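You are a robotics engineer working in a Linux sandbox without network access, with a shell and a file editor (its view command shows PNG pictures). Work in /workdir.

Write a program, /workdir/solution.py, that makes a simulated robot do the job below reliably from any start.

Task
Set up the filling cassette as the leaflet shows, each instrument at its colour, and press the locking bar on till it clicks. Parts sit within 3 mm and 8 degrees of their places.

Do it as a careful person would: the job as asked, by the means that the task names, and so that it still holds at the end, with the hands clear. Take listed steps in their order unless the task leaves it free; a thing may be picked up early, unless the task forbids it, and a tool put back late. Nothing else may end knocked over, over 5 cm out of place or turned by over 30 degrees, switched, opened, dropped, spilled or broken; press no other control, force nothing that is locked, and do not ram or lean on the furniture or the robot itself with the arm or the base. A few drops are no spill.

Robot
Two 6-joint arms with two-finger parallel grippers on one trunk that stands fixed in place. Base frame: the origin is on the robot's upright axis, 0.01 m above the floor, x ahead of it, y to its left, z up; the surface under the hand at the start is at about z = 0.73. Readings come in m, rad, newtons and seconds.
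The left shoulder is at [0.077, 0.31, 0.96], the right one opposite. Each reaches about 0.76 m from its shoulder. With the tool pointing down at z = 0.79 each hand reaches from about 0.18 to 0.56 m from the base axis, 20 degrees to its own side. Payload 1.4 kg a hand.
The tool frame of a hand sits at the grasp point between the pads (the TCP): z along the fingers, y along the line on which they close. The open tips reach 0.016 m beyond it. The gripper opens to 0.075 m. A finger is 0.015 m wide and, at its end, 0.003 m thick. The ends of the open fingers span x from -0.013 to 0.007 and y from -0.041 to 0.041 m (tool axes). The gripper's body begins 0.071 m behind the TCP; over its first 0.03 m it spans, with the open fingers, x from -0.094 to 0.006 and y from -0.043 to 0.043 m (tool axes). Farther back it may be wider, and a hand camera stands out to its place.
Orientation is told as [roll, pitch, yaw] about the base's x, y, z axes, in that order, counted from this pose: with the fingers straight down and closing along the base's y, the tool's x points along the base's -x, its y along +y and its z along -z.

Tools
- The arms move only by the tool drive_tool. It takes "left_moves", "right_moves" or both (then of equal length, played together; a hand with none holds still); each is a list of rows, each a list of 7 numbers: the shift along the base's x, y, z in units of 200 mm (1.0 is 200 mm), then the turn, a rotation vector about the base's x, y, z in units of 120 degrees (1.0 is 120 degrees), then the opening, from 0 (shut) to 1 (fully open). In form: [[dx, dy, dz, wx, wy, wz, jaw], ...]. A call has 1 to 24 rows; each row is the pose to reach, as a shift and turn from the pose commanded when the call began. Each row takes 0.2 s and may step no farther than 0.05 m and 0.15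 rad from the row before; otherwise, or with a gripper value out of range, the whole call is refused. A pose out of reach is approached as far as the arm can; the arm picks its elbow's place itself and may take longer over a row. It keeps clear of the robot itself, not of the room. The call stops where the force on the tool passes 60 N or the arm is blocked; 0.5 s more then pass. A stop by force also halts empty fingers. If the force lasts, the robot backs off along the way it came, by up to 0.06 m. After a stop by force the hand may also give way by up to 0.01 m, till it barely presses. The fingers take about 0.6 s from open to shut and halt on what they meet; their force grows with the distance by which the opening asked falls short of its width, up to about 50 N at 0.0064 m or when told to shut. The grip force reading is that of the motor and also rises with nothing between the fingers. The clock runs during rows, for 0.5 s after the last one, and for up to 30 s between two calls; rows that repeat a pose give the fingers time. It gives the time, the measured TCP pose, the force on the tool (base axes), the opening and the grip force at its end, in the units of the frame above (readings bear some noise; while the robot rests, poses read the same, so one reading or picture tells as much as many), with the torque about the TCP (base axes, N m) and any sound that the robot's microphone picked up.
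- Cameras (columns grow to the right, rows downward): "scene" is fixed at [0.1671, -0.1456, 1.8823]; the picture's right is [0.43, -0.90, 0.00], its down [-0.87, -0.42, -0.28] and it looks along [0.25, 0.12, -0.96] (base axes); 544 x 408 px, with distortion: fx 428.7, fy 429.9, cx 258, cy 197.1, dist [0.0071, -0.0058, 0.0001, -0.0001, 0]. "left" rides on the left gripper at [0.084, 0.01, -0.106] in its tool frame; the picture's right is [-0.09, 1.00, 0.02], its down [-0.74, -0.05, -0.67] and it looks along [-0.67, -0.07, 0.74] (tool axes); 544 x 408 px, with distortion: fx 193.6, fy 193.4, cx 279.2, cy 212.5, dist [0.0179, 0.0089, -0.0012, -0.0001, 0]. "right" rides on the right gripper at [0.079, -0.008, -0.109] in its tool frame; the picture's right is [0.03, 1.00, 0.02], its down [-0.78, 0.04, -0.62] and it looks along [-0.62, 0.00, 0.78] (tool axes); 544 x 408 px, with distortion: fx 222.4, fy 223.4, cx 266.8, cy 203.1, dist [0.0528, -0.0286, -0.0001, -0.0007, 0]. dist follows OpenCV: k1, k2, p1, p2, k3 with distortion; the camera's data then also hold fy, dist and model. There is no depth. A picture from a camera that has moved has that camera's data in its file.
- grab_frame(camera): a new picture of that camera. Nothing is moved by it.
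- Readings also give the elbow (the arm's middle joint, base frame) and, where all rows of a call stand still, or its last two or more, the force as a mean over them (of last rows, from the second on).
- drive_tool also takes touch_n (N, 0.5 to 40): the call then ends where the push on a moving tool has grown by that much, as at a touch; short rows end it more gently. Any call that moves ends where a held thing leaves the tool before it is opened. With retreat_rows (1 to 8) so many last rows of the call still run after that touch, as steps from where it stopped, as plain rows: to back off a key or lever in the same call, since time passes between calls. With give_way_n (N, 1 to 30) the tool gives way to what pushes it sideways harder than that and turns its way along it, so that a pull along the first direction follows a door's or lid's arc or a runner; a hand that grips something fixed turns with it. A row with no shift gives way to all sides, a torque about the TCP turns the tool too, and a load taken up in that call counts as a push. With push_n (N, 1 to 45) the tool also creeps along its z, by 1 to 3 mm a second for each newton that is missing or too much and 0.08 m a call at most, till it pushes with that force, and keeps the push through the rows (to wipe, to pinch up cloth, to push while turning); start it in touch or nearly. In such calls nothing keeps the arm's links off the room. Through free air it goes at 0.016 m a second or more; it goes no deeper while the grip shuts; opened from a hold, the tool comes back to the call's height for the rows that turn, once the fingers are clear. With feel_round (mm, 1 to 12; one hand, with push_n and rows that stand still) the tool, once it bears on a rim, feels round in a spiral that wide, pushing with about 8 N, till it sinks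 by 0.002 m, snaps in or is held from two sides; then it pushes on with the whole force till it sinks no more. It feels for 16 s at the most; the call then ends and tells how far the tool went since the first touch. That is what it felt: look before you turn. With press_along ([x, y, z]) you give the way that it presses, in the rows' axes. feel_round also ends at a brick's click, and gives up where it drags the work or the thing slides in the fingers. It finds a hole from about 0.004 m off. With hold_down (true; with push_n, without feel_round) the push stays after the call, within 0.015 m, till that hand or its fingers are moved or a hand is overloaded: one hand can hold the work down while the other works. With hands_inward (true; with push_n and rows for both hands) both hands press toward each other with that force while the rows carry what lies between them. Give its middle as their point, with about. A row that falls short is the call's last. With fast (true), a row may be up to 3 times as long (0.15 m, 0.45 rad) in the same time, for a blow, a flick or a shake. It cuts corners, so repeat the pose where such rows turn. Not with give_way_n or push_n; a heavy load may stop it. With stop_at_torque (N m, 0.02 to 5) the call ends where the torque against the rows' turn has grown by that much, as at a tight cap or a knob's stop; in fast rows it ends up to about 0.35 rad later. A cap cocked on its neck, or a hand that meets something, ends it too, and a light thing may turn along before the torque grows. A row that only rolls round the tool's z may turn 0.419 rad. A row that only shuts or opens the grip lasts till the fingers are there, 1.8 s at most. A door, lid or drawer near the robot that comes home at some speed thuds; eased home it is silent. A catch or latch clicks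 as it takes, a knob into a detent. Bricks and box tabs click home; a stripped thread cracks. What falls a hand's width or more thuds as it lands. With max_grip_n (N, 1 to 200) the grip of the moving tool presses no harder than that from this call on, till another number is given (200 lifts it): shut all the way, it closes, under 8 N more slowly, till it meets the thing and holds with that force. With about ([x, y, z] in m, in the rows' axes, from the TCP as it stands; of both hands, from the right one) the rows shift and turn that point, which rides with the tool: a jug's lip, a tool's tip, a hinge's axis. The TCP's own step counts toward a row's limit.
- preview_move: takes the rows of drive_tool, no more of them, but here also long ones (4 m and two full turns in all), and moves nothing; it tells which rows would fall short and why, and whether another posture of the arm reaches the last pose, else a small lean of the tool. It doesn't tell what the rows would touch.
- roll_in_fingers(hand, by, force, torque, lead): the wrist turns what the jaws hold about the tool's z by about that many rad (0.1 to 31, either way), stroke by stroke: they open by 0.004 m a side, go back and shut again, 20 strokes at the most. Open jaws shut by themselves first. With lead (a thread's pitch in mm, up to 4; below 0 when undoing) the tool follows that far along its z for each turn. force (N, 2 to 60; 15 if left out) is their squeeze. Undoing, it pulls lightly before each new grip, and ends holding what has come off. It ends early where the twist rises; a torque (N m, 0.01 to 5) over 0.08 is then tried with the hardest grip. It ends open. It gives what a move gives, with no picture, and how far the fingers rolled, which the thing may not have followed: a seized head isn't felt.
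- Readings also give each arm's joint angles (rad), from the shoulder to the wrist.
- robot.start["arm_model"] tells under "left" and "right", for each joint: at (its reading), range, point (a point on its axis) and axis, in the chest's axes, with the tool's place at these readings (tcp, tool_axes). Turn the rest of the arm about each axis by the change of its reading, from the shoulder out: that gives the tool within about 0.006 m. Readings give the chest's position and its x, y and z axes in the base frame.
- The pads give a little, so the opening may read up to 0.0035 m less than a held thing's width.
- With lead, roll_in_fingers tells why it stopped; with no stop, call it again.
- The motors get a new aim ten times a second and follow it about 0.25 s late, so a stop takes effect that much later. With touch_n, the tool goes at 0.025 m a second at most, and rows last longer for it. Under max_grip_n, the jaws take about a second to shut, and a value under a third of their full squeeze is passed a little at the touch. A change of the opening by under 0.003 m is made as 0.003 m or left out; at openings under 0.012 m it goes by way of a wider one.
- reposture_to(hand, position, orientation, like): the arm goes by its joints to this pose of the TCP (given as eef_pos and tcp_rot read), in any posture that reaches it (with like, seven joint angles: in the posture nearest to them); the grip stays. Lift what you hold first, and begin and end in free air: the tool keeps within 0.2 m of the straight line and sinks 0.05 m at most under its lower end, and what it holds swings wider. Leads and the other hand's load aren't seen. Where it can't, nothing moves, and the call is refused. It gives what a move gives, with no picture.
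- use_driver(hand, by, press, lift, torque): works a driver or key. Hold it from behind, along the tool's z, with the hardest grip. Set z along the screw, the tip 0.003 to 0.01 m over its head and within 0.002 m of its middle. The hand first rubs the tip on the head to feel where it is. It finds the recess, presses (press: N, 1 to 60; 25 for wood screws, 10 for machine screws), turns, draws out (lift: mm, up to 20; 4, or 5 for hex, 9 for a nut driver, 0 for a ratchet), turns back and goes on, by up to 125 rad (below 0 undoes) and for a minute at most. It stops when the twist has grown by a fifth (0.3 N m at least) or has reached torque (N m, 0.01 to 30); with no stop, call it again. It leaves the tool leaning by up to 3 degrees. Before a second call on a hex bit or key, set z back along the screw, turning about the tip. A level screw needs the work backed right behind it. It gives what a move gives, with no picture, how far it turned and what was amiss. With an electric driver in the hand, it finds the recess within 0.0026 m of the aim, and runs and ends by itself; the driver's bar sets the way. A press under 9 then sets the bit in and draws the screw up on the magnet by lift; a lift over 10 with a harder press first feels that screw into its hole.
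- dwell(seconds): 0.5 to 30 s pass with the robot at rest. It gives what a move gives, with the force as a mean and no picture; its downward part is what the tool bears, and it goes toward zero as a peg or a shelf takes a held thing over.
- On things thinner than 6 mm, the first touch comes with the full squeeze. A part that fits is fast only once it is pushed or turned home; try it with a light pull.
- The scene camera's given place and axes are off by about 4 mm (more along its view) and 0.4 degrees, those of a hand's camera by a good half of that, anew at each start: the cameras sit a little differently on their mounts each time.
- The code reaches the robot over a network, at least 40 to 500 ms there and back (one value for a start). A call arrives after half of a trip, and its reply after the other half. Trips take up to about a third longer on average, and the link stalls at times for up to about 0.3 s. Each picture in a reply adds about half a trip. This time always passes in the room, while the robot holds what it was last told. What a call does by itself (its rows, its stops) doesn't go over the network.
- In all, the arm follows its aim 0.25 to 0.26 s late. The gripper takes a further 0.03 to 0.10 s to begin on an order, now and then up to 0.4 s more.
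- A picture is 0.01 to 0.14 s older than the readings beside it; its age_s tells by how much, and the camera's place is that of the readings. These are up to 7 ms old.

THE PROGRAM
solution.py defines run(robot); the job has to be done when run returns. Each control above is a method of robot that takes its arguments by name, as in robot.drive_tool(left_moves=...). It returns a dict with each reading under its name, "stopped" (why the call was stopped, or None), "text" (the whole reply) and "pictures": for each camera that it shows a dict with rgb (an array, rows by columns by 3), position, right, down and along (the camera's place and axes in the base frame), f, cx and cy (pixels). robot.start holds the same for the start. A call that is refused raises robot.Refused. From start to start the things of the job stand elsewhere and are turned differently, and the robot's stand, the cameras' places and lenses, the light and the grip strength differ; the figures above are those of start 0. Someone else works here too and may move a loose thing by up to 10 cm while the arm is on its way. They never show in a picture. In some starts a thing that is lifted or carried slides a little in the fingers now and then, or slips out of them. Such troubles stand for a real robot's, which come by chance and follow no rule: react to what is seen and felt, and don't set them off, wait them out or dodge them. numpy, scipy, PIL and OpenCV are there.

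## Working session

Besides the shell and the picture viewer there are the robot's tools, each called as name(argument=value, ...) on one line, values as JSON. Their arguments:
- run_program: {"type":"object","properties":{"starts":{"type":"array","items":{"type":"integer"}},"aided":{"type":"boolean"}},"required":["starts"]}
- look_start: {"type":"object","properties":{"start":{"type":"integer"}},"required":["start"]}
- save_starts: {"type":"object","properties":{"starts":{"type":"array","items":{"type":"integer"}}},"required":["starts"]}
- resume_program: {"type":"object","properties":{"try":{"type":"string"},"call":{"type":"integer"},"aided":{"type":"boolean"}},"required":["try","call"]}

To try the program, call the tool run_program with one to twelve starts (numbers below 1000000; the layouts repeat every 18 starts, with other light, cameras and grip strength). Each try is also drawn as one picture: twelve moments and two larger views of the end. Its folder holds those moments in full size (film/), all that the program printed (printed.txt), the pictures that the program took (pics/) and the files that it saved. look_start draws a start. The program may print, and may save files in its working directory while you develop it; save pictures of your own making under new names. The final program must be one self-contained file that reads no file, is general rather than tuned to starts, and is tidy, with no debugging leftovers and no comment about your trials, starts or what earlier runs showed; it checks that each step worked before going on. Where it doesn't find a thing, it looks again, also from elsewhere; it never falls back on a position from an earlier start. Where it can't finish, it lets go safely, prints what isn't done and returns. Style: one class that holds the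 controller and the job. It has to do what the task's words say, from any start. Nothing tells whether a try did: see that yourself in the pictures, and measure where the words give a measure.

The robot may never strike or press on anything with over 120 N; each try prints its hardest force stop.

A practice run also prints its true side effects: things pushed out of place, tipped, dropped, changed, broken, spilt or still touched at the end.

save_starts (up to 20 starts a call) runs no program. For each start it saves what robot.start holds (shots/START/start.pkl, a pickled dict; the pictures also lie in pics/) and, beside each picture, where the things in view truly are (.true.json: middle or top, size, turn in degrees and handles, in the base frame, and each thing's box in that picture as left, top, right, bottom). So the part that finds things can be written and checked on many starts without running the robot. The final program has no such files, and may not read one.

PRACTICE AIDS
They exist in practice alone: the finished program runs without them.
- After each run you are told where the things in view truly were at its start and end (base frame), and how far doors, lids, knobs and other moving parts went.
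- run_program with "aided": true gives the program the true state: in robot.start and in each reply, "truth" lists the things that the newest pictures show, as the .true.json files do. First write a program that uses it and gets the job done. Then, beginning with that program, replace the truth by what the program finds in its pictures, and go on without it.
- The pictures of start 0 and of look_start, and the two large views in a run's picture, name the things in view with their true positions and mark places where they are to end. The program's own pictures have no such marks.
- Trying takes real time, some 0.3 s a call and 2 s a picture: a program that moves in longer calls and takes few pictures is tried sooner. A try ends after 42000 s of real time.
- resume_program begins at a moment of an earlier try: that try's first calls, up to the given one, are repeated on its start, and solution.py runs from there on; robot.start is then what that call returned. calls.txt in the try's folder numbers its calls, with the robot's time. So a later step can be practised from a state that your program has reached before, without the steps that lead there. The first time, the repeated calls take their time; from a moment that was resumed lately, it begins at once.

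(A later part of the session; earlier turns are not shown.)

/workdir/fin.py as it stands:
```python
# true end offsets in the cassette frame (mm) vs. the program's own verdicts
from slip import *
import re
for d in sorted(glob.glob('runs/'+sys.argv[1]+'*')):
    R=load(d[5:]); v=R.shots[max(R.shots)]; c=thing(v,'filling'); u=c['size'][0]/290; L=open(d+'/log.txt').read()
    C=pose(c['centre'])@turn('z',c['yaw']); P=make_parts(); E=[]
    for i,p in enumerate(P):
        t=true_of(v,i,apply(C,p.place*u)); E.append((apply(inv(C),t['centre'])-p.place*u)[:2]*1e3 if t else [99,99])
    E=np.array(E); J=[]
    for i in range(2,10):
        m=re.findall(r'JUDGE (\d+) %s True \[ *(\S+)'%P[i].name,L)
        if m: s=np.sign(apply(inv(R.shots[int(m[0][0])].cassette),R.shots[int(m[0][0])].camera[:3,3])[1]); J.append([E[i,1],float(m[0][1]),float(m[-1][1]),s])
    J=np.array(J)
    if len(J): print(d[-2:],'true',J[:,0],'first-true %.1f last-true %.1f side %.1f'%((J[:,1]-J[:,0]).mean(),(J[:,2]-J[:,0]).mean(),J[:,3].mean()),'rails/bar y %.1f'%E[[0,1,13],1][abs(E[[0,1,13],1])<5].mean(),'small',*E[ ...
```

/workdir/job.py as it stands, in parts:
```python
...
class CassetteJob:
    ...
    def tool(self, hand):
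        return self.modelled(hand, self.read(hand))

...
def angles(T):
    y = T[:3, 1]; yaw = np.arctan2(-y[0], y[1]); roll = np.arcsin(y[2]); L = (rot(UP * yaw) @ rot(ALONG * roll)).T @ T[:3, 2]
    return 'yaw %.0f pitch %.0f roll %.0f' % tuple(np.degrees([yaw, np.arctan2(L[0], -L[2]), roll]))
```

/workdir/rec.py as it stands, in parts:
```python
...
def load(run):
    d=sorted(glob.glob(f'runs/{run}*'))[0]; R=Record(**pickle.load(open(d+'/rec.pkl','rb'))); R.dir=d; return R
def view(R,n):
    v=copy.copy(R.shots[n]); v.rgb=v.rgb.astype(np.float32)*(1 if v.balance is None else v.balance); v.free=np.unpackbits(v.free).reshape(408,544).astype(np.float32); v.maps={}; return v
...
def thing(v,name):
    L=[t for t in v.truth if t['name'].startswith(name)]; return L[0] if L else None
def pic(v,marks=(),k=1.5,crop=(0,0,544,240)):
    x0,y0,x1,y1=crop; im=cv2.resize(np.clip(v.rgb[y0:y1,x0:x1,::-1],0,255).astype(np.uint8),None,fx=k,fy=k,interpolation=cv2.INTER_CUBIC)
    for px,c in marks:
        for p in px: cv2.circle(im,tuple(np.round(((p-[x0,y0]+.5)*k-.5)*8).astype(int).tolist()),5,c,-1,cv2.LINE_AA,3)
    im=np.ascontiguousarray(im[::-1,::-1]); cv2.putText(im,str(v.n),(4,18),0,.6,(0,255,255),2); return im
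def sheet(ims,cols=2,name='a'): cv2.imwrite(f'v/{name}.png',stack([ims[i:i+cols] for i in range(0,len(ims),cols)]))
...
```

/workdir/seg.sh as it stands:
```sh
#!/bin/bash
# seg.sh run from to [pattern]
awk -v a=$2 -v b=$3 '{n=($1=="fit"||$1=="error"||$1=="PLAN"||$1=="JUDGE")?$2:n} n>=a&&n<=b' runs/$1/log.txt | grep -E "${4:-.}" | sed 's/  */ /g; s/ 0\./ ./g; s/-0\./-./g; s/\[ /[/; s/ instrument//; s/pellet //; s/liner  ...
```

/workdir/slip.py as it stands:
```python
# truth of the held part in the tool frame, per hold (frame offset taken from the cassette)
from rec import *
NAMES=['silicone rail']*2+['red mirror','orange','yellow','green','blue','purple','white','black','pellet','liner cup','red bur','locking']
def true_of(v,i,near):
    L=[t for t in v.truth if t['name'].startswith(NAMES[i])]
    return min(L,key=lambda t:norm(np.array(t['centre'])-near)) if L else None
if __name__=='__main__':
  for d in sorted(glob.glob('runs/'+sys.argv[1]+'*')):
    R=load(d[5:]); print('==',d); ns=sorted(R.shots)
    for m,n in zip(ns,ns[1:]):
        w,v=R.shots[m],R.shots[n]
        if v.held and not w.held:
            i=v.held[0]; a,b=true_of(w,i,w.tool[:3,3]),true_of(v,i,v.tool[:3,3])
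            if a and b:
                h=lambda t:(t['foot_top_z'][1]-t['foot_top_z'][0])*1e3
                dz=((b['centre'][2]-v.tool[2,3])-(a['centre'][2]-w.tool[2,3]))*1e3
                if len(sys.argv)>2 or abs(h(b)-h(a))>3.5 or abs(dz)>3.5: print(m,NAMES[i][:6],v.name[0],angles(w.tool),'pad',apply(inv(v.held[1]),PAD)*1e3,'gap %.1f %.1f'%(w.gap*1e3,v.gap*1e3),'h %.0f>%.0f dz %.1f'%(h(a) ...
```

run_program(starts=[50,51,52,53,54,55,56,57,58,59], aided=true)

```text
start 50: the program ran to its end; ended at 740 s after 458 calls; force stops 0; side effects: none; picture: runs/019_start50/film.png
truly, at the start (base frame, m): filling cassette middle [0.439, -0.115, 0.754], turned -84.0 degrees; silicone rail middle [0.39, -0.447, 0.752], turned -102.0 degrees; silicone rail middle [0.43, -0.435, 0.752], turned 77.0 degrees; red mirror middle [0.412, 0.15, 0.757], turned -82.0 degrees; orange explorer middle [0.4, 0.238, 0.757], turned -82.0 degrees; yellow pocket probe middle [0.421, 0.092, 0.757], turned -82.0 degrees; green excavator middle [0.404, 0.209, 0.757], turned 98.0 degrees; blue plugger middle [0.392, 0.296, 0.757], turned 98.0 degrees; purple burnisher middle [0.416, 0.121, 0.757], turned -82.0 degrees; white liner applicator middle [0.408, 0.179, 0.757], turned -82.0 degrees; black composite paddle middle [0.396, 0.267, 0.757], turned -82.0 degrees; red bur stand middle [0.529, -0.378, 0.761], turned 101.0 degrees; liner cup middle [0.524, -0.444, 0.756], turned 173.0 degrees; pellet holder middle [0.501, -0.53, 0.76], turned 8.0 degrees; locking bar middle [0.469, -0.452, 0.752], turned 80.0 degrees; grey drying tray middle [0.406, 0.194, 0.749], turned -82.0 degrees
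truly, at the end (base frame, m): filling cassette middle [0.441, -0.115, 0.754], turned -83.0 degrees; silicone rail middle [0.397, -0.095, 0.752], turned -83.0 degrees; silicone rail middle [0.478, -0.086, 0.752], turned 97.0 degrees; red mirror middle [0.427, 0.002, 0.757], turned -83.0 degrees; orange explorer middle [0.429, -0.024, 0.757], turned -83.0 degrees; yellow pocket probe middle [0.433, -0.051, 0.757], turned -83.0 degrees; green excavator middle [0.435, -0.078, 0.757], turned 97.0 degrees; blue plugger middle [0.439, -0.103, 0.757], turned 97.0 degrees; purple burnisher middle [0.441, -0.131, 0.757], turned -83.0 degrees; white liner applicator middle [0.447, -0.157, 0.757], turned -83.0 degrees; black composite paddle middle [0.448, -0.183, 0.757], turned -83.0 degrees; red bur stand middle [0.51, -0.227, 0.761], turned -83.0 degrees; liner cup middle [0.451, -0.234, 0.756], turned -108.0 degrees; pellet holder middle [0.394, -0.241, 0.76], turned 89.0 degrees; locking bar middle [0.438, -0.091, 0.773], turned 97.0 degrees; cream fittings tray middle [0.453, -0.449, 0.741], turned -100.0 degrees
The cassette is set up, and the locking bar has clicked.
real 869 s, 458 calls, 150 pictures, not seated: []

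start 51: the program ran to its end; ended at 792 s after 521 calls; force stops 0; side effects: none; picture: runs/019_start51/film.png
truly, at the start (base frame, m): filling cassette middle [0.448, -0.131, 0.76], turned -98.0 degrees; silicone rail middle [0.361, -0.411, 0.759], turned 86.0 degrees; silicone rail middle [0.396, -0.449, 0.759], turned 90.0 degrees; red mirror middle [0.481, 0.109, 0.763], turned -96.0 degrees; orange explorer middle [0.491, 0.194, 0.763], turned -96.0 degrees; yellow pocket probe middle [0.475, 0.052, 0.763], turned -96.0 degrees; green excavator middle [0.497, 0.251, 0.763], turned -96.0 degrees; blue plugger middle [0.488, 0.166, 0.763], turned -96.0 degrees; purple burnisher middle [0.478, 0.081, 0.763], turned -96.0 degrees; white liner applicator middle [0.494, 0.222, 0.763], turned -96.0 degrees; black composite paddle middle [0.484, 0.137, 0.763], turned -96.0 degrees; red bur stand middle [0.517, -0.388, 0.768], turned -65.0 degrees; liner cup middle [0.516, -0.45, 0.763], turned -172.0 degrees; pellet holder middle [0.499, -0.487, 0.766], turned -65.0 degrees; locking bar middle [0.449, -0.424, 0.759], turned 79.0 degrees; cream fittings tray middle [0.431, -0.438, 0.748], turned -100.0 degrees
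truly, at the end (base frame, m): filling cassette middle [0.448, -0.131, 0.76], turned -98.0 degrees; silicone rail middle [0.413, -0.102, 0.758], turned 82.0 degrees; silicone rail middle [0.491, -0.113, 0.758], turned 82.0 degrees; red mirror middle [0.464, -0.019, 0.763], turned -98.0 degrees; orange explorer middle [0.462, -0.045, 0.763], turned -98.0 degrees; yellow pocket probe middle [0.457, -0.07, 0.763], turned -98.0 degrees; green excavator middle [0.453, -0.095, 0.763], turned -98.0 degrees; blue plugger middle [0.45, -0.12, 0.763], turned -98.0 degrees; purple burnisher middle [0.446, -0.145, 0.763], turned -98.0 degrees; white liner applicator middle [0.442, -0.171, 0.763], turned -98.0 degrees; black composite paddle middle [0.439, -0.196, 0.763], turned -98.0 degrees; red bur stand middle [0.485, -0.253, 0.767], turned 82.0 degrees; liner cup middle [0.429, -0.244, 0.762], turned -107.0 degrees; pellet holder middle [0.374, -0.236, 0.766], turned 16.0 degrees; locking bar middle [0.452, -0.108, 0.779], turned 82.0 degrees; cream fittings tray middle [0.431, -0.438, 0.748], turned -100.0 degrees
The cassette is set up, and the locking bar has clicked.
real 924 s, 521 calls, 172 pictures, not seated: []

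start 52: the program ran to its end; ended at 855 s after 475 calls; force stops 0; side effects: none; picture: runs/019_start52/film.png
truly, at the start (base frame, m): filling cassette middle [0.393, -0.106, 0.753], turned -88.0 degrees; silicone rail middle [0.305, -0.424, 0.751], turned 91.0 degrees; silicone rail middle [0.347, -0.399, 0.751], turned 93.0 degrees; red mirror middle [0.378, 0.154, 0.756], turned -91.0 degrees; orange explorer middle [0.382, 0.275, 0.756], turned 89.0 degrees; yellow pocket probe middle [0.377, 0.093, 0.756], turned -91.0 degrees; green excavator middle [0.382, 0.306, 0.756], turned -91.0 degrees; blue plugger middle [0.38, 0.215, 0.756], turned -91.0 degrees; purple burnisher middle [0.378, 0.123, 0.756], turned -91.0 degrees; white liner applicator middle [0.381, 0.246, 0.756], turned 89.0 degrees; black composite paddle middle [0.379, 0.184, 0.756], turned -91.0 degrees; red bur stand middle [0.441, -0.352, 0.76], turned 92.0 degrees; liner cup middle [0.458, -0.422, 0.755], turned -148.0 degrees; pellet holder middle [0.448, -0.476, 0.758], turned 180.0 degrees; locking bar middle [0.396, -0.433, 0.751], turned 94.0 degrees; grey drying tray middle [0.38, 0.199, 0.748], turned -91.0 degrees
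truly, at the end (base frame, m): filling cassette middle [0.392, -0.12, 0.753], turned -90.0 degrees; silicone rail middle [0.35, -0.094, 0.751], turned 90.0 degrees; silicone rail middle [0.434, -0.095, 0.751], turned 89.0 degrees; red mirror middle [0.391, 0.002, 0.756], turned -91.0 degrees; orange explorer middle [0.391, -0.025, 0.756], turned 89.0 degrees; yellow pocket probe middle [0.392, -0.053, 0.756], turned -91.0 degrees; green excavator middle [0.392, -0.08, 0.756], turned -91.0 degrees; blue plugger middle [0.392, -0.108, 0.756], turned -91.0 degrees; purple burnisher middle [0.392, -0.136, 0.756], turned -91.0 degrees; white liner applicator middle [0.391, -0.162, 0.756], turned 89.0 degrees; black composite paddle middle [0.391, -0.191, 0.756], turned -91.0 degrees; red bur stand middle [0.449, -0.244, 0.761], turned -90.0 degrees; liner cup middle [0.388, -0.244, 0.755], turned -75.0 degrees; pellet holder middle [0.327, -0.243, 0.759], turned -105.0 degrees; locking bar middle [0.392, -0.095, 0.773], turned 89.0 degrees; cream fittings tray middle [0.388, -0.421, 0.739], turned -87.0 degrees
The cassette is set up, and the locking bar has clicked.
real 1061 s, 475 calls, 160 pictures, not seated: []

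start 53: the program ran to its end; ended at 759 s after 483 calls; force stops 0; side effects: none; picture: runs/019_start53/film.png
truly, at the start (base frame, m): filling cassette middle [0.468, -0.118, 0.768], turned -85.0 degrees; silicone rail middle [0.429, -0.41, 0.767], turned 102.0 degrees; silicone rail middle [0.478, -0.425, 0.767], turned 93.0 degrees; red mirror middle [0.449, 0.17, 0.772], turned -95.0 degrees; orange explorer middle [0.457, 0.258, 0.772], turned -95.0 degrees; yellow pocket probe middle [0.445, 0.109, 0.772], turned -95.0 degrees; green excavator middle [0.463, 0.319, 0.772], turned -95.0 degrees; blue plugger middle [0.455, 0.229, 0.772], turned -95.0 degrees; purple burnisher middle [0.46, 0.288, 0.772], turned 85.0 degrees; white liner applicator middle [0.447, 0.14, 0.772], turned 85.0 degrees; black composite paddle middle [0.452, 0.199, 0.772], turned -95.0 degrees; red bur stand middle [0.559, -0.34, 0.776], turned 87.0 degrees; liner cup middle [0.574, -0.389, 0.771], turned -20.0 degrees; pellet holder middle [0.56, -0.497, 0.774], turned -76.0 degrees; locking bar middle [0.509, -0.414, 0.767], turned 96.0 degrees; grey drying tray middle [0.454, 0.214, 0.763], turned -95.0 degrees
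truly, at the end (base frame, m): filling cassette middle [0.468, -0.118, 0.768], turned -85.0 degrees; silicone rail middle [0.425, -0.096, 0.766], turned 95.0 degrees; silicone rail middle [0.508, -0.089, 0.766], turned 95.0 degrees; red mirror middle [0.457, 0.001, 0.771], turned -85.0 degrees; orange explorer middle [0.461, -0.026, 0.771], turned -85.0 degrees; yellow pocket probe middle [0.463, -0.053, 0.771], turned -85.0 degrees; green excavator middle [0.465, -0.079, 0.771], turned -86.0 degrees; blue plugger middle [0.466, -0.107, 0.771], turned -85.0 degrees; purple burnisher middle [0.469, -0.133, 0.771], turned 95.0 degrees; white liner applicator middle [0.472, -0.159, 0.771], turned 95.0 degrees; black composite paddle middle [0.473, -0.186, 0.771], turned -85.0 degrees; red bur stand middle [0.535, -0.234, 0.776], turned 95.0 degrees; liner cup middle [0.475, -0.239, 0.771], turned 47.0 degrees; pellet holder middle [0.416, -0.244, 0.774], turned 0.0 degrees; locking bar middle [0.466, -0.093, 0.788], turned 95.0 degrees; cream fittings tray middle [0.494, -0.415, 0.756], turned -84.0 degrees
The cassette is set up, and the locking bar has clicked.
real 903 s, 483 calls, 161 pictures, not seated: []

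start 54: the program ran to its end; ended at 865 s after 497 calls; force stops 0; side effects: none; picture: runs/019_start54/film.png
truly, at the start (base frame, m): filling cassette middle [0.468, -0.162, 0.749], turned 98.0 degrees; silicone rail middle [0.468, -0.479, 0.747], turned 89.0 degrees; silicone rail middle [0.501, -0.474, 0.747], turned 93.0 degrees; red mirror middle [0.487, 0.116, 0.752], turned -84.0 degrees; orange explorer middle [0.478, 0.206, 0.752], turned -84.0 degrees; yellow pocket probe middle [0.494, 0.056, 0.752], turned -84.0 degrees; green excavator middle [0.471, 0.266, 0.752], turned -84.0 degrees; blue plugger middle [0.481, 0.176, 0.752], turned -84.0 degrees; purple burnisher middle [0.49, 0.086, 0.752], turned -84.0 degrees; white liner applicator middle [0.475, 0.235, 0.752], turned -84.0 degrees; black composite paddle middle [0.484, 0.145, 0.752], turned -84.0 degrees; red bur stand middle [0.608, -0.372, 0.756], turned 10.0 degrees; liner cup middle [0.587, -0.458, 0.751], turned -168.0 degrees; pellet holder middle [0.626, -0.559, 0.754], turned -9.0 degrees; locking bar middle [0.546, -0.482, 0.747], turned 99.0 degrees; cream fittings tray middle [0.531, -0.473, 0.736], turned -87.0 degrees
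truly, at the end (base frame, m): filling cassette middle [0.468, -0.162, 0.749], turned 98.0 degrees; silicone rail middle [0.513, -0.182, 0.747], turned 98.0 degrees; silicone rail middle [0.43, -0.192, 0.747], turned 98.0 degrees; red mirror middle [0.483, -0.28, 0.752], turned 97.0 degrees; orange explorer middle [0.479, -0.254, 0.752], turned -83.0 degrees; yellow pocket probe middle [0.477, -0.227, 0.752], turned -83.0 degrees; green excavator middle [0.473, -0.2, 0.752], turned -83.0 degrees; blue plugger middle [0.468, -0.174, 0.752], turned -83.0 degrees; purple burnisher middle [0.465, -0.148, 0.752], turned -83.0 degrees; white liner applicator middle [0.463, -0.121, 0.752], turned -83.0 degrees; black composite paddle middle [0.459, -0.093, 0.752], turned -83.0 degrees; red bur stand middle [0.395, -0.049, 0.756], turned 97.0 degrees; liner cup middle [0.455, -0.042, 0.751], turned -76.0 degrees; pellet holder middle [0.514, -0.034, 0.755], turned 72.0 degrees; locking bar middle [0.471, -0.187, 0.768], turned 98.0 degrees; cream fittings tray middle [0.531, -0.473, 0.736], turned -87.0 degrees
The cassette is set up, and the locking bar has clicked.
real 965 s, 497 calls, 159 pictures, not seated: []

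start 55: the program ran to its end; ended at 660 s after 405 calls; force stops 0; side effects: none; picture: runs/019_start55/film.png
truly, at the start (base frame, m): filling cassette middle [0.45, 0.002, 0.751], turned -86.0 degrees; silicone rail middle [0.385, -0.34, 0.749], turned 97.0 degrees; silicone rail middle [0.416, -0.331, 0.749], turned -79.0 degrees; red mirror middle [0.427, 0.271, 0.754], turned -79.0 degrees; orange explorer middle [0.41, 0.362, 0.754], turned -79.0 degrees; yellow pocket probe middle [0.439, 0.211, 0.754], turned -79.0 degrees; green excavator middle [0.399, 0.421, 0.754], turned -79.0 degrees; blue plugger middle [0.416, 0.332, 0.754], turned -79.0 degrees; purple burnisher middle [0.433, 0.241, 0.754], turned -79.0 degrees; white liner applicator middle [0.405, 0.391, 0.754], turned -79.0 degrees; black composite paddle middle [0.422, 0.301, 0.754], turned -79.0 degrees; red bur stand middle [0.515, -0.25, 0.758], turned 154.0 degrees; liner cup middle [0.506, -0.304, 0.753], turned 144.0 degrees; pellet holder middle [0.529, -0.395, 0.756], turned 120.0 degrees; locking bar middle [0.471, -0.321, 0.749], turned 95.0 degrees; grey drying tray middle [0.419, 0.316, 0.746], turned -79.0 degrees
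truly, at the end (base frame, m): filling cassette middle [0.451, 0.002, 0.751], turned -86.0 degrees; silicone rail middle [0.407, 0.024, 0.749], turned 94.0 degrees; silicone rail middle [0.491, 0.031, 0.749], turned -86.0 degrees; red mirror middle [0.442, 0.124, 0.754], turned -86.0 degrees; orange explorer middle [0.444, 0.096, 0.754], turned -86.0 degrees; yellow pocket probe middle [0.445, 0.069, 0.754], turned -86.0 degrees; green excavator middle [0.448, 0.041, 0.754], turned -86.0 degrees; blue plugger middle [0.449, 0.014, 0.754], turned -86.0 degrees; purple burnisher middle [0.451, -0.013, 0.754], turned -86.0 degrees; white liner applicator middle [0.454, -0.041, 0.754], turned -86.0 degrees; black composite paddle middle [0.455, -0.068, 0.754], turned -86.0 degrees; red bur stand middle [0.517, -0.117, 0.758], turned -86.0 degrees; liner cup middle [0.457, -0.121, 0.753], turned -151.0 degrees; pellet holder middle [0.397, -0.126, 0.757], turned -176.0 degrees; locking bar middle [0.449, 0.027, 0.771], turned 94.0 degrees; grey drying tray middle [0.419, 0.316, 0.746], turned -79.0 degrees
The cassette is set up, and the locking bar has clicked.
real 809 s, 405 calls, 136 pictures, not seated: []

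start 56: the program ran to its end; ended at 670 s after 439 calls; force stops 0; side effects: none; picture: runs/019_start56/film.png
truly, at the start (base frame, m): filling cassette middle [0.469, 0.002, 0.753], turned -80.0 degrees; silicone rail middle [0.466, -0.325, 0.752], turned 108.0 degrees; silicone rail middle [0.507, -0.329, 0.752], turned 116.0 degrees; red mirror middle [0.457, 0.268, 0.756], turned -103.0 degrees; orange explorer middle [0.475, 0.347, 0.756], turned -103.0 degrees; yellow pocket probe middle [0.446, 0.216, 0.756], turned -103.0 degrees; green excavator middle [0.487, 0.399, 0.756], turned -103.0 degrees; blue plugger middle [0.469, 0.321, 0.756], turned -103.0 degrees; purple burnisher middle [0.451, 0.242, 0.756], turned -103.0 degrees; white liner applicator middle [0.481, 0.372, 0.756], turned -103.0 degrees; black composite paddle middle [0.463, 0.294, 0.756], turned -103.0 degrees; red bur stand middle [0.563, -0.217, 0.761], turned -148.0 degrees; liner cup middle [0.566, -0.283, 0.756], turned 128.0 degrees; pellet holder middle [0.605, -0.368, 0.759], turned -99.0 degrees; locking bar middle [0.535, -0.305, 0.752], turned 111.0 degrees; cream fittings tray middle [0.52, -0.311, 0.742], turned -69.0 degrees
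truly, at the end (base frame, m): filling cassette middle [0.47, 0.002, 0.753], turned -81.0 degrees; silicone rail middle [0.43, 0.018, 0.752], turned 99.0 degrees; silicone rail middle [0.504, 0.03, 0.752], turned 99.0 degrees; red mirror middle [0.453, 0.108, 0.756], turned -81.0 degrees; orange explorer middle [0.456, 0.084, 0.756], turned -81.0 degrees; yellow pocket probe middle [0.461, 0.06, 0.756], turned -81.0 degrees; green excavator middle [0.464, 0.037, 0.756], turned -81.0 degrees; blue plugger middle [0.467, 0.013, 0.756], turned -81.0 degrees; purple burnisher middle [0.473, -0.011, 0.756], turned -81.0 degrees; white liner applicator middle [0.478, -0.035, 0.756], turned -81.0 degrees; black composite paddle middle [0.48, -0.059, 0.756], turned -81.0 degrees; red bur stand middle [0.538, -0.097, 0.76], turned -81.0 degrees; liner cup middle [0.485, -0.106, 0.755], turned -151.0 degrees; pellet holder middle [0.433, -0.114, 0.759], turned -18.0 degrees; locking bar middle [0.467, 0.024, 0.771], turned 99.0 degrees; cream fittings tray middle [0.52, -0.311, 0.742], turned -69.0 degrees
The cassette is set up, and the locking bar has clicked.
real 804 s, 439 calls, 142 pictures, not seated: []

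start 57: the program ran to its end; ended at 633 s after 398 calls; force stops 0; side effects: none; picture: runs/019_start57/film.png
truly, at the start (base frame, m): filling cassette middle [0.394, -0.124, 0.752], turned -91.0 degrees; silicone rail middle [0.289, -0.443, 0.75], turned 96.0 degrees; silicone rail middle [0.339, -0.434, 0.75], turned 101.0 degrees; red mirror middle [0.373, 0.153, 0.755], turned -84.0 degrees; orange explorer middle [0.363, 0.245, 0.755], turned -84.0 degrees; yellow pocket probe middle [0.38, 0.094, 0.755], turned -84.0 degrees; green excavator middle [0.357, 0.305, 0.755], turned -84.0 degrees; blue plugger middle [0.367, 0.215, 0.755], turned -84.0 degrees; purple burnisher middle [0.377, 0.124, 0.755], turned -84.0 degrees; white liner applicator middle [0.36, 0.275, 0.755], turned -84.0 degrees; black composite paddle middle [0.37, 0.184, 0.755], turned -84.0 degrees; red bur stand middle [0.438, -0.378, 0.76], turned 85.0 degrees; liner cup middle [0.429, -0.441, 0.754], turned 169.0 degrees; pellet holder middle [0.423, -0.504, 0.758], turned -104.0 degrees; locking bar middle [0.385, -0.448, 0.75], turned 92.0 degrees; cream fittings tray middle [0.371, -0.445, 0.739], turned -86.0 degrees
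truly, at the end (base frame, m): filling cassette middle [0.394, -0.124, 0.752], turned -91.0 degrees; silicone rail middle [0.437, -0.1, 0.75], turned 89.0 degrees; silicone rail middle [0.352, -0.098, 0.75], turned 89.0 degrees; red mirror middle [0.395, -0.003, 0.755], turned -91.0 degrees; orange explorer middle [0.394, -0.03, 0.755], turned -91.0 degrees; yellow pocket probe middle [0.394, -0.057, 0.755], turned -91.0 degrees; green excavator middle [0.394, -0.085, 0.755], turned -91.0 degrees; blue plugger middle [0.394, -0.112, 0.755], turned -91.0 degrees; purple burnisher middle [0.392, -0.139, 0.755], turned -91.0 degrees; white liner applicator middle [0.394, -0.168, 0.755], turned -91.0 degrees; black composite paddle middle [0.393, -0.194, 0.755], turned -91.0 degrees; red bur stand middle [0.449, -0.248, 0.76], turned -91.0 degrees; liner cup middle [0.388, -0.247, 0.754], turned -118.0 degrees; pellet holder middle [0.328, -0.245, 0.758], turned -30.0 degrees; locking bar middle [0.394, -0.099, 0.772], turned 89.0 degrees; cream fittings tray middle [0.371, -0.445, 0.739], turned -86.0 degrees
The cassette is set up, and the locking bar has clicked.
real 792 s, 398 calls, 138 pictures, not seated: []

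start 58: the program ran to its end; ended at 952 s after 546 calls; force stops 0; side effects: none; picture: runs/019_start58/film.png
truly, at the start (base frame, m): filling cassette middle [0.505, -0.052, 0.76], turned -94.0 degrees; silicone rail middle [0.497, -0.378, 0.759], turned 106.0 degrees; silicone rail middle [0.534, -0.392, 0.759], turned -76.0 degrees; red mirror middle [0.51, 0.2, 0.763], turned -98.0 degrees; orange explorer middle [0.522, 0.283, 0.763], turned -98.0 degrees; yellow pocket probe middle [0.503, 0.145, 0.763], turned -98.0 degrees; green excavator middle [0.529, 0.338, 0.763], turned -98.0 degrees; blue plugger middle [0.518, 0.255, 0.763], turned -98.0 degrees; purple burnisher middle [0.514, 0.227, 0.763], turned 82.0 degrees; white liner applicator middle [0.525, 0.31, 0.763], turned -98.0 degrees; black composite paddle middle [0.506, 0.173, 0.763], turned 82.0 degrees; red bur stand middle [0.589, -0.282, 0.768], turned 37.0 degrees; liner cup middle [0.612, -0.35, 0.763], turned -16.0 degrees; pellet holder middle [0.661, -0.398, 0.766], turned -108.0 degrees; locking bar middle [0.574, -0.369, 0.759], turned 109.0 degrees; cream fittings tray middle [0.563, -0.367, 0.749], turned -73.0 degrees
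truly, at the end (base frame, m): filling cassette middle [0.505, -0.052, 0.76], turned -94.0 degrees; silicone rail middle [0.468, -0.026, 0.759], turned 86.0 degrees; silicone rail middle [0.546, -0.031, 0.759], turned -94.0 degrees; red mirror middle [0.512, 0.059, 0.763], turned -94.0 degrees; orange explorer middle [0.511, 0.034, 0.763], turned -93.0 degrees; yellow pocket probe middle [0.509, 0.008, 0.763], turned -93.0 degrees; green excavator middle [0.507, -0.016, 0.763], turned -93.0 degrees; blue plugger middle [0.505, -0.041, 0.763], turned -93.0 degrees; purple burnisher middle [0.504, -0.066, 0.763], turned 86.0 degrees; white liner applicator middle [0.503, -0.091, 0.763], turned -93.0 degrees; black composite paddle middle [0.501, -0.116, 0.763], turned 86.0 degrees; red bur stand middle [0.551, -0.168, 0.767], turned 86.0 degrees; liner cup middle [0.495, -0.164, 0.763], turned 41.0 degrees; pellet holder middle [0.441, -0.16, 0.766], turned -52.0 degrees; locking bar middle [0.507, -0.029, 0.779], turned 86.0 degrees; cream fittings tray middle [0.563, -0.367, 0.749], turned -73.0 degrees
The cassette is set up, and the locking bar has clicked.
real 1066 s, 546 calls, 180 pictures, not seated: []

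start 59: the program ran to its end; ended at 742 s after 468 calls; force stops 0; side effects: none; picture: runs/019_start59/film.png
truly, at the start (base frame, m): filling cassette middle [0.414, 0.006, 0.761], turned -87.0 degrees; silicone rail middle [0.347, -0.31, 0.759], turned 95.0 degrees; silicone rail middle [0.393, -0.318, 0.759], turned -80.0 degrees; red mirror middle [0.45, 0.264, 0.765], turned -89.0 degrees; orange explorer middle [0.448, 0.354, 0.765], turned -89.0 degrees; yellow pocket probe middle [0.452, 0.204, 0.765], turned -89.0 degrees; green excavator middle [0.447, 0.413, 0.765], turned -89.0 degrees; blue plugger middle [0.451, 0.234, 0.765], turned -89.0 degrees; purple burnisher middle [0.449, 0.324, 0.765], turned -89.0 degrees; white liner applicator middle [0.448, 0.383, 0.765], turned -89.0 degrees; black composite paddle middle [0.45, 0.293, 0.765], turned -89.0 degrees; red bur stand middle [0.512, -0.244, 0.769], turned -58.0 degrees; liner cup middle [0.516, -0.322, 0.763], turned 93.0 degrees; pellet holder middle [0.534, -0.368, 0.767], turned 61.0 degrees; locking bar middle [0.465, -0.305, 0.757], turned 92.0 degrees; cream fittings tray middle [0.445, -0.309, 0.748], turned -84.0 degrees
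truly, at the end (base frame, m): filling cassette middle [0.414, 0.006, 0.761], turned -87.0 degrees; silicone rail middle [0.454, 0.033, 0.759], turned 93.0 degrees; silicone rail middle [0.371, 0.028, 0.759], turned -87.0 degrees; red mirror middle [0.407, 0.125, 0.764], turned -87.0 degrees; orange explorer middle [0.409, 0.098, 0.764], turned -87.0 degrees; yellow pocket probe middle [0.411, 0.071, 0.764], turned -87.0 degrees; green excavator middle [0.412, 0.044, 0.764], turned -87.0 degrees; blue plugger middle [0.413, 0.018, 0.764], turned -87.0 degrees; purple burnisher middle [0.414, -0.01, 0.764], turned -87.0 degrees; white liner applicator middle [0.416, -0.037, 0.764], turned -87.0 degrees; black composite paddle middle [0.416, -0.063, 0.764], turned -87.0 degrees; red bur stand middle [0.476, -0.111, 0.769], turned 93.0 degrees; liner cup middle [0.417, -0.115, 0.764], turned 155.0 degrees; pellet holder middle [0.358, -0.117, 0.767], turned 122.0 degrees; locking bar middle [0.412, 0.031, 0.781], turned 93.0 degrees; cream fittings tray middle [0.445, -0.308, 0.748], turned -84.0 degrees
The cassette is set up, and the locking bar has clicked.
real 861 s, 468 calls, 153 pictures, not seated: []
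```

```bash
cd /workdir && OMP_NUM_THREADS=1 python3 fin.py 019; grep -H 'SETBACK\|ROOM\|STOPPED' runs/019*/log.txt | cut -c6-140; cp -r src src_v6
```

```text
50 true [ 0.4 -0.8 -0.1 -1.4 -0.5 -1.9  0.8 -1.3] first-true 0.6 last-true 0.4 side -1.0 rails/bar y -0.3 small [ 0.3 -1. ] [ 0.3 -1.5] [ 0.6 -1.1]
51 true [ 0.3  1.9  0.4 -0.1  0.4 -0.  -0.4  0.1] first-true -0.6 last-true -0.4 side -1.0 rails/bar y 0.7 small [-0.7  0.3] [-0.4 -0.1] [ 0.7 -0.4]
52 true [-1. -1.  0.  0.  0.  0. -1. -1.] first-true 0.3 last-true -0.1 side -1.0 rails/bar y -0.0 small [-0.5 -1.7] [ 0.5 -0.8] [ 0.5 -1. ]
53 true [-0.6  1.   0.7  0.4 -1.  -0.3  0.4 -0.9] first-true -0.4 last-true -0.2 side -1.0 rails/bar y 0.5 small [-0.  -0.7] [ 0.1 -0.5] [ 0.4 -0.3]
54 true [ 1.6  1.9  0.1  0.3  1.7  1.  -0.8 -0.7] first-true -0.8 last-true -0.8 side 1.0 rails/bar y 0.2 small [-1.1 -1.1] [-0.8 -0.7] [ 0.6 -0.5]
55 true [-0.5 -0.4 -1.3 -0.3 -1.2 -1.  -0.  -0.9] first-true 0.8 last-true 0.8 side -1.0 rails/bar y -0.2 small [0.5 0.5] [-0.3  0.6] [-0.1 -0.5]
56 true [-0.2 -1.   0.2 -0.5 -1.2  0.9  2.1  0.3] first-true -0.3 last-true -0.1 side -1.0 rails/bar y 0.5 small [0.3 1. ] [0.5 0.7] [-0.1  0.7]
57 true [-1.1 -1.6 -1.2 -0.7 -0.2 -1.7  0.8  0.2] first-true 0.7 last-true 0.4 side -1.0 rails/bar y -0.1 small [-0.9 -0.8] [ 0.  -0.7] [-0.  -0.7]
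58 true [-0.8 -0.  -0.2 -0.5 -0.8 -0.   0.7  0.5] first-true -0.4 last-true -0.5 side -1.0 rails/bar y 0.4 small [-0.4  1.4] [-0.1  0.7] [-0.1  1.1]
59 true [-0.8 -0.2  0.4 -0.  -0.4 -0.8 -0.3 -1.6] first-true 0.1 last-true 0.5 side -1.0 rails/bar y -0.4 small [-0.7 -0.5] [ 0.4 -0.2] [-0.5 -0.9]
019_start52/log.txt:  STOPPED 80 stopped in row 4 (right hand): the held thing left the tool; the commanded pose is now the measured on
019_start52/log.txt:SETBACK 80 stopped in row 4 (right hand): the held thing left the tool; the commanded pose is now the measured one
019_start55/log.txt:SETBACK 86 the rail is not where it was
019_start58/log.txt:SETBACK 322 the black instrument has moved
```

```bash
cd /workdir && ./seg.sh 019_start52 60 125 | cut -c1-150 | head -70; OMP_NUM_THREADS=1 python3 - <<'EOF'
from slip import *
R=load('019_start52'); last=None
for n,v in sorted(R.shots.items()):
    c=thing(v,'filling')
    if c:
        p=np.array(c['centre'])
        if last is None or norm(p-last)>.0015: print(n,p*1e3,c['yaw'])
        last=p
EOF
```

```text
 fit 61 rail [. -. . -.1 -.4 -.3] sh .91 e .70 t .63 f .93 
 fit 61 rail [. -. . -.1 -.7 -.3] sh .91 e .70 t .63 f .93 
 fit 61 rail [. -. . -.1 -.4 -.3] sh .91 e .70 t .63 f .93 
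 cassette [. -. -.1 .6 -.3 . ]
 error 61 [.2 .2 12.5 -2.5 .7 1.5]
 fit 63 rail [. .1 -. 3.1 -.9 . ] sh .91 e .68 t .62 f .91 
 fit 63 rail [. .1 -. 3.2 -1.5 .1] sh .91 e .68 t .62 f .91 
 fit 63 rail [. .1 -. 3.1 -1.6 .1] sh .91 e .68 t .62 f .91 
 cassette [-. .1 .2 .1 -.4 .4]
 error 63 [-.2 -. .3 -1.7 -1.7 .7]
 down .2 .4 [1.9, 1.4, 2.8]
 clear [-.4 -.9 -2.9 -.1 .1 -2. ]
 cassette [-.8 .8 .3 -.9 -1. 3.3]
 fit 68 rail [.2 -.2 . .2 -.1 -.3] sh 1.00 e .66 t .57 f .89 
 fit 68 rail [.1 -.2 .4 2.7 -9.2 .8] sh 1.00 e .68 t .58 f .89 
 JUDGE 68 rail True [0.2 .1 . ] .66
PLAN 68 rail right yaw 2 pitch 5 roll -0 > yaw 4 pitch 5 roll 0 cost .1 [. . 17.6] 
 fit 70 rail [-.1 .3 -.3 -5.6 -1.3 3.1] sh 1.00 e .73 t .40 f .84 
 fit 73 rail [.4 -.2 -.1 -7.2 -1.7 -.6] sh .96 e .70 t .36 f .85 
 at grasp [.5 .3 . -.3 -3.3 2.4]
 gap -.7 20.6
 fit 78 rail [1.7 .2 -1.6 -. 6.5 -4.1] sh .91 e .72 t .44 f .87 
 fit 78 rail [-. . . -.1 -.2 -.1] sh .91 e .72 t .44 f .87 
 STOPPED 80 stopped in row 4 (right hand): the held thing left the tool; the commanded pose is now the measured one
SETBACK 80 stopped in row 4 (right hand): the held thing left the tool; the commanded pose is now the measured one
 search rail [315.8 -376.2]
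 fit 83 rail [-. 2.9 1.4 -1.4 -4.9 -19.5] sh 1.00 e .69 t .50 f .85 
 fit 83 rail [.1 2.9 1.4 -1. -14.1 -19.5] sh 1.00 e .70 t .53 f .85 
 fit 83 rail [-9.3 68.4 1.5 -.8 -3.3 -124. ] sh 1.00 e .69 t .49 f .85 
 fit 83 rail [-7.6 31.6 8. 559.4 -203.6 -38.6] sh 1.00 e .37 t .43 f .89 
 fit 83 rail [11.2 -71.4 1.4 -.4 -6.3 -124. ] sh 1.00 e .69 t .50 f .85 
 fit 83 rail [11.4 -71.4 1.4 -.5 -14.6 -124.3] sh 1.00 e .70 t .53 f .85 
 fit 83 rail [2.1 -86.9 1.4 -2.5 -6.6 137.4] sh 1.00 e .70 t .51 f .85 
 fit 83 rail [2.2 -86.9 1.4 -2.6 -14.9 137.2] sh 1.00 e .70 t .53 f .85 
 fit 83 rail [2. 4.2 5.5 -2.9 1.9 -19.9] sh 1.00 e .29 t .43 f .73 
 fit 83 rail [2.2 4.5 7.1 -26. 179.6 -22.1] sh 1.00 e .42 t .39 f .72 
 fit 83 rail [-9. 77.4 5.5 -3.6 3.1 -124.4] sh 1.00 e .26 t .45 f .74 
 fit 83 rail [-7.2 54. 8.5 237.4 185.5 -17.2] sh 1.00 e .32 t .32 f .69 
 fit 83 rail [2.3 -34.7 5.5 -1.7 .2 -115.4] sh 1.00 e .37 t .19 f .54 
 fit 83 rail [16.5 -29.7 -16.3 241.9 269.3 2.4] sh 1.00 e .34 t .30 f .65 
 fit 83 rail [-12.3 65.7 2.2 .3 -.7 -8. ] sh .84 e .19 t .07 f .37 NO
 fit 83 rail [-18.2 95.6 3.2 2.4 -223.2 -127. ] sh .89 e .25 t .17 f .47 NO
 fit 83 rail [-2. .2 .6 .2 .1 38.8] sh 1.00 e .23 t .12 f .68 NO
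 fit 83 rail [-4.4 3.3 3.4 -25.8 199.4 -17.5] sh 1.00 e .38 t .16 f .68 
 fit 83 rail [-3.2 -1.6 2.1 .7 . -35. ] sh .98 e .16 t .10 f .44 NO
 fit 83 rail [-2.5 -3.9 .4 66. -23.9 -22. ] sh 1.00 e .19 t .10 f .46 NO
 fit 83 rail [5.6 -46.5 2.1 .7 -2.4 -57.5] sh 1.00 e .20 t .09 f .62 NO
 fit 83 rail [9.7 -83.7 -4.3 110.1 253.4 -44.9] sh 1.00 e .30 t .17 f .70 
 fit 83 rail [-2.4 -3.6 2.1 1.8 .4 -9.4] sh .53 e .16 t .05 f .25 NO
 fit 83 rail [-7.5 3.8 4.1 205.1 -56.7 6.6] sh .59 e .20 t .07 f .24 NO
 fit 83 rail [.7 2.8 -1.6 -.8 -2.3 -19.5] sh 1.00 e .52 t .37 f .83 
 fit 83 rail [.7 2.7 -1.6 2.3 -15.7 -19.3] sh 1.00 e .51 t .39 f .83 
 fit 83 rail [-6.5 48.9 -2.4 2.8 -2.6 -123. ] sh 1.00 e .43 t .32 f .76 
 fit 83 rail [-15.6 20.9 16.2 609.9 -201.4 -32. ] sh 1.00 e .50 t .52 f .84 
 fit 83 rail [10.5 -52.1 -1.7 .8 -1.4 -122.7] sh 1.00 e .47 t .30 f .77 
 fit 83 rail [5.3 -57.8 .4 132.7 -237.6 -106.6] sh 1.00 e .34 t .37 f .84 
 fit 83 rail [2.8 -86.9 -1.6 -2. -2.7 137.2] sh 1.00 e .52 t .37 f .83 
 fit 83 rail [-12.7 -49.4 20.4 -417.1 -291.2 69. ] sh 1.00 e .45 t .45 f .80 
 found 83 rail [313.3 -416.7 741.6] [-. -. 1.]
PLAN 83 rail right yaw 5 pitch 5 roll -0 > yaw 4 pitch 5 roll 0 cost .1 [-. -. 17.6] 
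 fit 85 rail [-.2 -.3 -.4 -4.9 -1.5 -3.1] sh 1.00 e .73 t .40 f .84 
 fit 88 rail [.2 -.7 -.2 -6.7 -1.9 -2.8] sh .97 e .72 t .38 f .86 
 at grasp [.3 -. -.6 -1.6 .8 -.2]
 gap -.7 21.6
 fit 93 rail [1.7 .2 -1.7 -1. 10.2 1.3] sh .90 e .74 t .46 f .87 
 fit 93 rail [-. -. -. -. .7 . ] sh .90 e .74 t .46 f .87 
 fit 96 rail [-. -. .1 .9 -1.4 .2] sh .90 e .73 t .63 f .91 
 fit 96 rail [-. -. .1 .9 -1.7 .2] sh .90 e .73 t .63 f .91 
 fit 96 rail [-. -. .1 .9 -1.7 .2] sh .90 e .73 t .63 f .91 
 cassette [1.1 -.1 -.3 1.9 -.1 -3.1]
3 [ 393. -106.  753.] -88.0
308 [ 392. -120.  753.] -90.0
```

```bash
cd /workdir && ./seg.sh 019_start52 285 318 | grep -v ' fit ' | cut -c1-150 | head -50; OMP_NUM_THREADS=1 python3 - <<'EOF'
from slip import *
R=load('019_start52'); print([n for n in R.shots if 285<n<320])
for n,k,r in R.calls[296:312]:
    if n!='grab_frame': h='left' if 'left_moves' in k else 'right'; print(h,len(k[h+'_moves']),np.array(r[h+'_eef_pos'])*1e3,r[h+'_contact_force'],r[h+'_finger_gap'],r.get('heard'))
    else: print('pic')
EOF
```

```text
 cassette [.3 -. . -.1 -.9 -.5]
 error 285 [.9 1. -1.2 -1.8 -11.2 -1.6]
 cassette [. -.3 .7 .5 -1. -. ]
 error 287 [1.2 .3 -.6 -1.7 -11. -4.3]
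 cassette [.2 . -.3 -.1 .4 -. ]
 error 289 [.9 .1 1.3 -1. -12.6 -4.4]
 clear [-.5 .7 -2.4 -.2 2.1 2.9]
 cassette [-1. -.3 -.5 .1 2. .7]
 JUDGE 294 white True [-.7 .1 -. ] .85
PLAN 294 black left yaw 0 pitch 10 roll -22 > yaw 4 pitch 10 roll -22 cost 2.9 [-21.2 -.4 -.9] 
 at grasp [.4 .8 -.6 2.8 1.1 2.7]
 gap -1.4 33.0
 cassette None
 cassette None
 cassette [-1.4 -14.1 1.4 -3.6 2.1 -37.7]
 error 308 [8.2 10.4 26.4 -15.6 -10.8 26.6]
 cassette [-1.6 -2.1 .3 -1.3 -.8 -6.1]
 error 311 [.3 2.5 11.7 9.7 -28.1 20.9]
 SLID 316
 cassette [.6 -.5 1.1 -2.1 -2.7 . ]
 error 316 [-.3 -.6 3.1 4.6 47.6 -13.2]
[287, 289, 294, 297, 300, 305, 308, 311, 316, 319]
pic
left 2 [355.9 183.7 817.3] [0.7, -0.3, 0.4] 0.0158 None
left 5 [357.3 182.5 788.3] [0.1, 0.6, 1.8] 0.0158 None
pic
left 1 [354.6 181.7 786.8] [0.9, 1.8, 1.4] 0.0158 None
left 6 [356.2 183.  765.4] [-2.1, 0.3, 1.6] 0.0158 None
left 1 [355.5 182.5 765.4] [0.2, 0.3, 0.1] 0.0158 None
left 2 [354.9 181.3 765. ] [1.1, 0.8, -0.9] 0.0092 None
pic
left 4 [355.4 181.6 774.4] [1.8, -0.5, -3.5] 0.0092 None
left 22 [ 369.3 -195.3  800.6] [0.4, -1.2, 1.4] 0.0092 None
pic
left 5 [ 362.7 -204.   787.5] [-3.0, 6.9, 1.3] 0.0092 None
left 1 [ 361.  -204.8  787. ] [-3.3, 7.1, 1.2] 0.0092 None
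pic
left 2 [ 361.5 -204.3  786.6] [-5.6, 7.2, 0.4] 0.0092 None
```

```bash
cd /workdir && OMP_NUM_THREADS=1 python3 - <<'EOF'
from slip import *
R=load('019_start52')
sheet([pic(view(R,n),k=1.2,crop=(0,0,544,408)) for n in (305,308,311,316)],2)
for n in (294,297,305,308,311,316,319):
    v=R.shots[n]; c=thing(v,'filling'); b=true_of(v,9,0); print(n,v.name,c and c['centre'],b and (b['centre'],b['tilt'],b['foot_top_z']),v.tool[:3,3]*1e3,angles(v.tool))
for n,k,r in R.calls[288:296]+R.calls[312:324]:
    if n!='grab_frame': h='left' if 'left_moves' in k else 'right'; print(h,len(k[h+'_moves']),np.array(r[h+'_eef_pos'])*1e3,r[h+'_contact_force'],r[h+'_finger_gap'],r.get('heard'))
    else: print('pic')
EOF
grep PLAN runs/019_start52/log.txt | cut -c1-120
```

```text
294 right [0.393, -0.106, 0.753] ([0.379, 0.183, 0.756], 8, [0.75, 0.762]) [ 413.2 -140.9  827.1] yaw 0 pitch 0 roll -0
297 left [0.393, -0.106, 0.753] ([0.379, 0.183, 0.756], 8, [0.75, 0.762]) [346.1 197.4 815.5] yaw 1 pitch 10 roll -22
305 left [0.393, -0.106, 0.753] ([0.38, 0.184, 0.757], 14, [0.75, 0.763]) [345.6 193.7 763. ] yaw 0 pitch 10 roll -23
308 left [0.392, -0.12, 0.753] ([0.399, -0.186, 0.77], 15, [0.747, 0.793]) [ 375.6 -170.7  790. ] yaw 3 pitch 11 roll -23
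311 left [0.392, -0.12, 0.753] ([0.394, -0.191, 0.759], 8, [0.748, 0.771]) [ 368.  -180.   776.6] yaw 2 pitch 11 roll -22
316 left [0.392, -0.12, 0.753] ([0.393, -0.192, 0.758], 8, [0.749, 0.766]) [ 368.3 -181.1  775. ] yaw 2 pitch 9 roll -23
319 left [0.392, -0.12, 0.753] ([0.391, -0.192, 0.765], 8, [0.758, 0.773]) [ 367.5 -180.4  781.5] yaw 1 pitch 12 roll -23
pic
right 2 [ 393.2 -150.8  768.6] [0.8, 0.8, -0.2] 0.0162 None
right 4 [ 391.4 -149.2  783.6] [4.5, 0.2, -2.9] 0.0162 None
right 4 [ 391.1 -148.4  821.2] [-0.5, -0.6, -2.0] 0.0162 None
right 6 [ 412.9 -150.9  827.1] [-1.8, -1.0, -0.1] 0.0748 None
pic
right 16 [ 234.4 -481.2  961.2] [-2.5, 1.8, -1.5] 0.0748 None
left 15 [356.3 184.9 818.2] [0.0, 0.4, 1.8] 0.0748 None
left 1 [ 361.3 -204.6  787. ] [-0.1, 1.4, 1.6] 0.0092 None
left 1 [ 361.5 -205.   787.4] [-5.1, 7.8, 0.3] 0.0092 None
left 1 [ 361.2 -205.6  785.6] [5.0, -4.9, -0.5] 0.0092 None
pic
left 3 [ 358.8 -206.3  793. ] [6.0, -7.5, -1.9] 0.0092 None
left 1 [ 361.4 -205.6  794. ] [5.2, -7.5, -2.0] 0.0092 None
pic
left 1 [ 360.6 -203.1  792.7] [4.0, -6.4, -1.8] 0.0092 None
left 1 [ 363.1 -205.7  797.6] [-5.4, 7.1, 0.8] 0.0092 None
left 1 [ 361.6 -202.   792.3] [2.1, -2.7, -0.4] 0.0092 None
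left 1 [ 362.9 -202.8  794.1] [-2.3, 3.5, 0.3] 0.0092 None
pic
PLAN 46 rail right yaw 5 pitch 5 roll -0 > yaw 4 pitch 5 roll -0 cost 0.1 [-0.  -0.  17.6] 
PLAN 68 rail right yaw 2 pitch 5 roll -0 > yaw 4 pitch 5 roll 0 cost 0.1 [ 0.   0.  17.6] 
PLAN 83 rail right yaw 5 pitch 5 roll -0 > yaw 4 pitch 5 roll 0 cost 0.1 [-0.  -0.  17.6] 
PLAN 105 red instrument left yaw 0 pitch 20 roll 0 > yaw 4 pitch 20 roll 0 cost 1.5 [-21.2   0.    0.5] 
PLAN 133 orange instrument left yaw 0 pitch 5 roll 0 > yaw 4 pitch 5 roll 0 cost 0.1 [ 0.   0.  -0.9] 
PLAN 159 yellow instrument left yaw 0 pitch 5 roll 0 > yaw 3 pitch 5 roll 0 cost 0.1 [ 0.   0.  -0.9] 
PLAN 180 green instrument left yaw -0 pitch 10 roll 0 > yaw 3 pitch 10 roll 0 cost 0.1 [-0.   0.  -0.4] 
PLAN 202 blue instrument left yaw 0 pitch 15 roll 0 > yaw 4 pitch 15 roll 0 cost 0.3 [-0.  -0.   0.1] 
PLAN 229 purple instrument right yaw 0 pitch 20 roll 0 > yaw 4 pitch 20 roll 0 cost 0.7 [0.  0.  0.5] 
PLAN 250 white instrument left yaw 0 pitch 15 roll -11 > yaw 4 pitch 15 roll -11 cost 1.0 [ 0.  -0.  -0.1] 
PLAN 274 white instrument right yaw 4 pitch 5 roll 0 > yaw 4 pitch 5 roll 0 cost 0.1 [ 0.   0.  -0.9] 
PLAN 294 black instrument left yaw 0 pitch 10 roll -22 > yaw 4 pitch 10 roll -22 cost 2.9 [-21.2  -0.4  -0.9] 
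PLAN 341 black instrument right yaw 1 pitch 5 roll -0 > yaw 1 pitch 5 roll -0 cost 2.6 [13.8  0.  -0.9] 
PLAN 360 pellet holder right yaw -30 pitch 5 roll -0 > yaw 46 pitch 5 roll 0 cost 0.1 [ 0.  -0.  21.3] 
PLAN 385 liner cup right yaw -15 pitch 5 roll -0 > yaw 61 pitch 5 roll 0 cost 0.1 [ 0.  -0.  18.2] 
PLAN 406 bur stand right yaw -86 pitch 5 roll -0 > yaw 91 pitch 5 roll 0 cost 0.3 [ 0.   0.  17.1] 
PLAN 440 locking bar right yaw 6 pitch 5 roll -0 > yaw 1 pitch 5 roll -0 cost 0.1 [ 0.   0.  17.6] 
```

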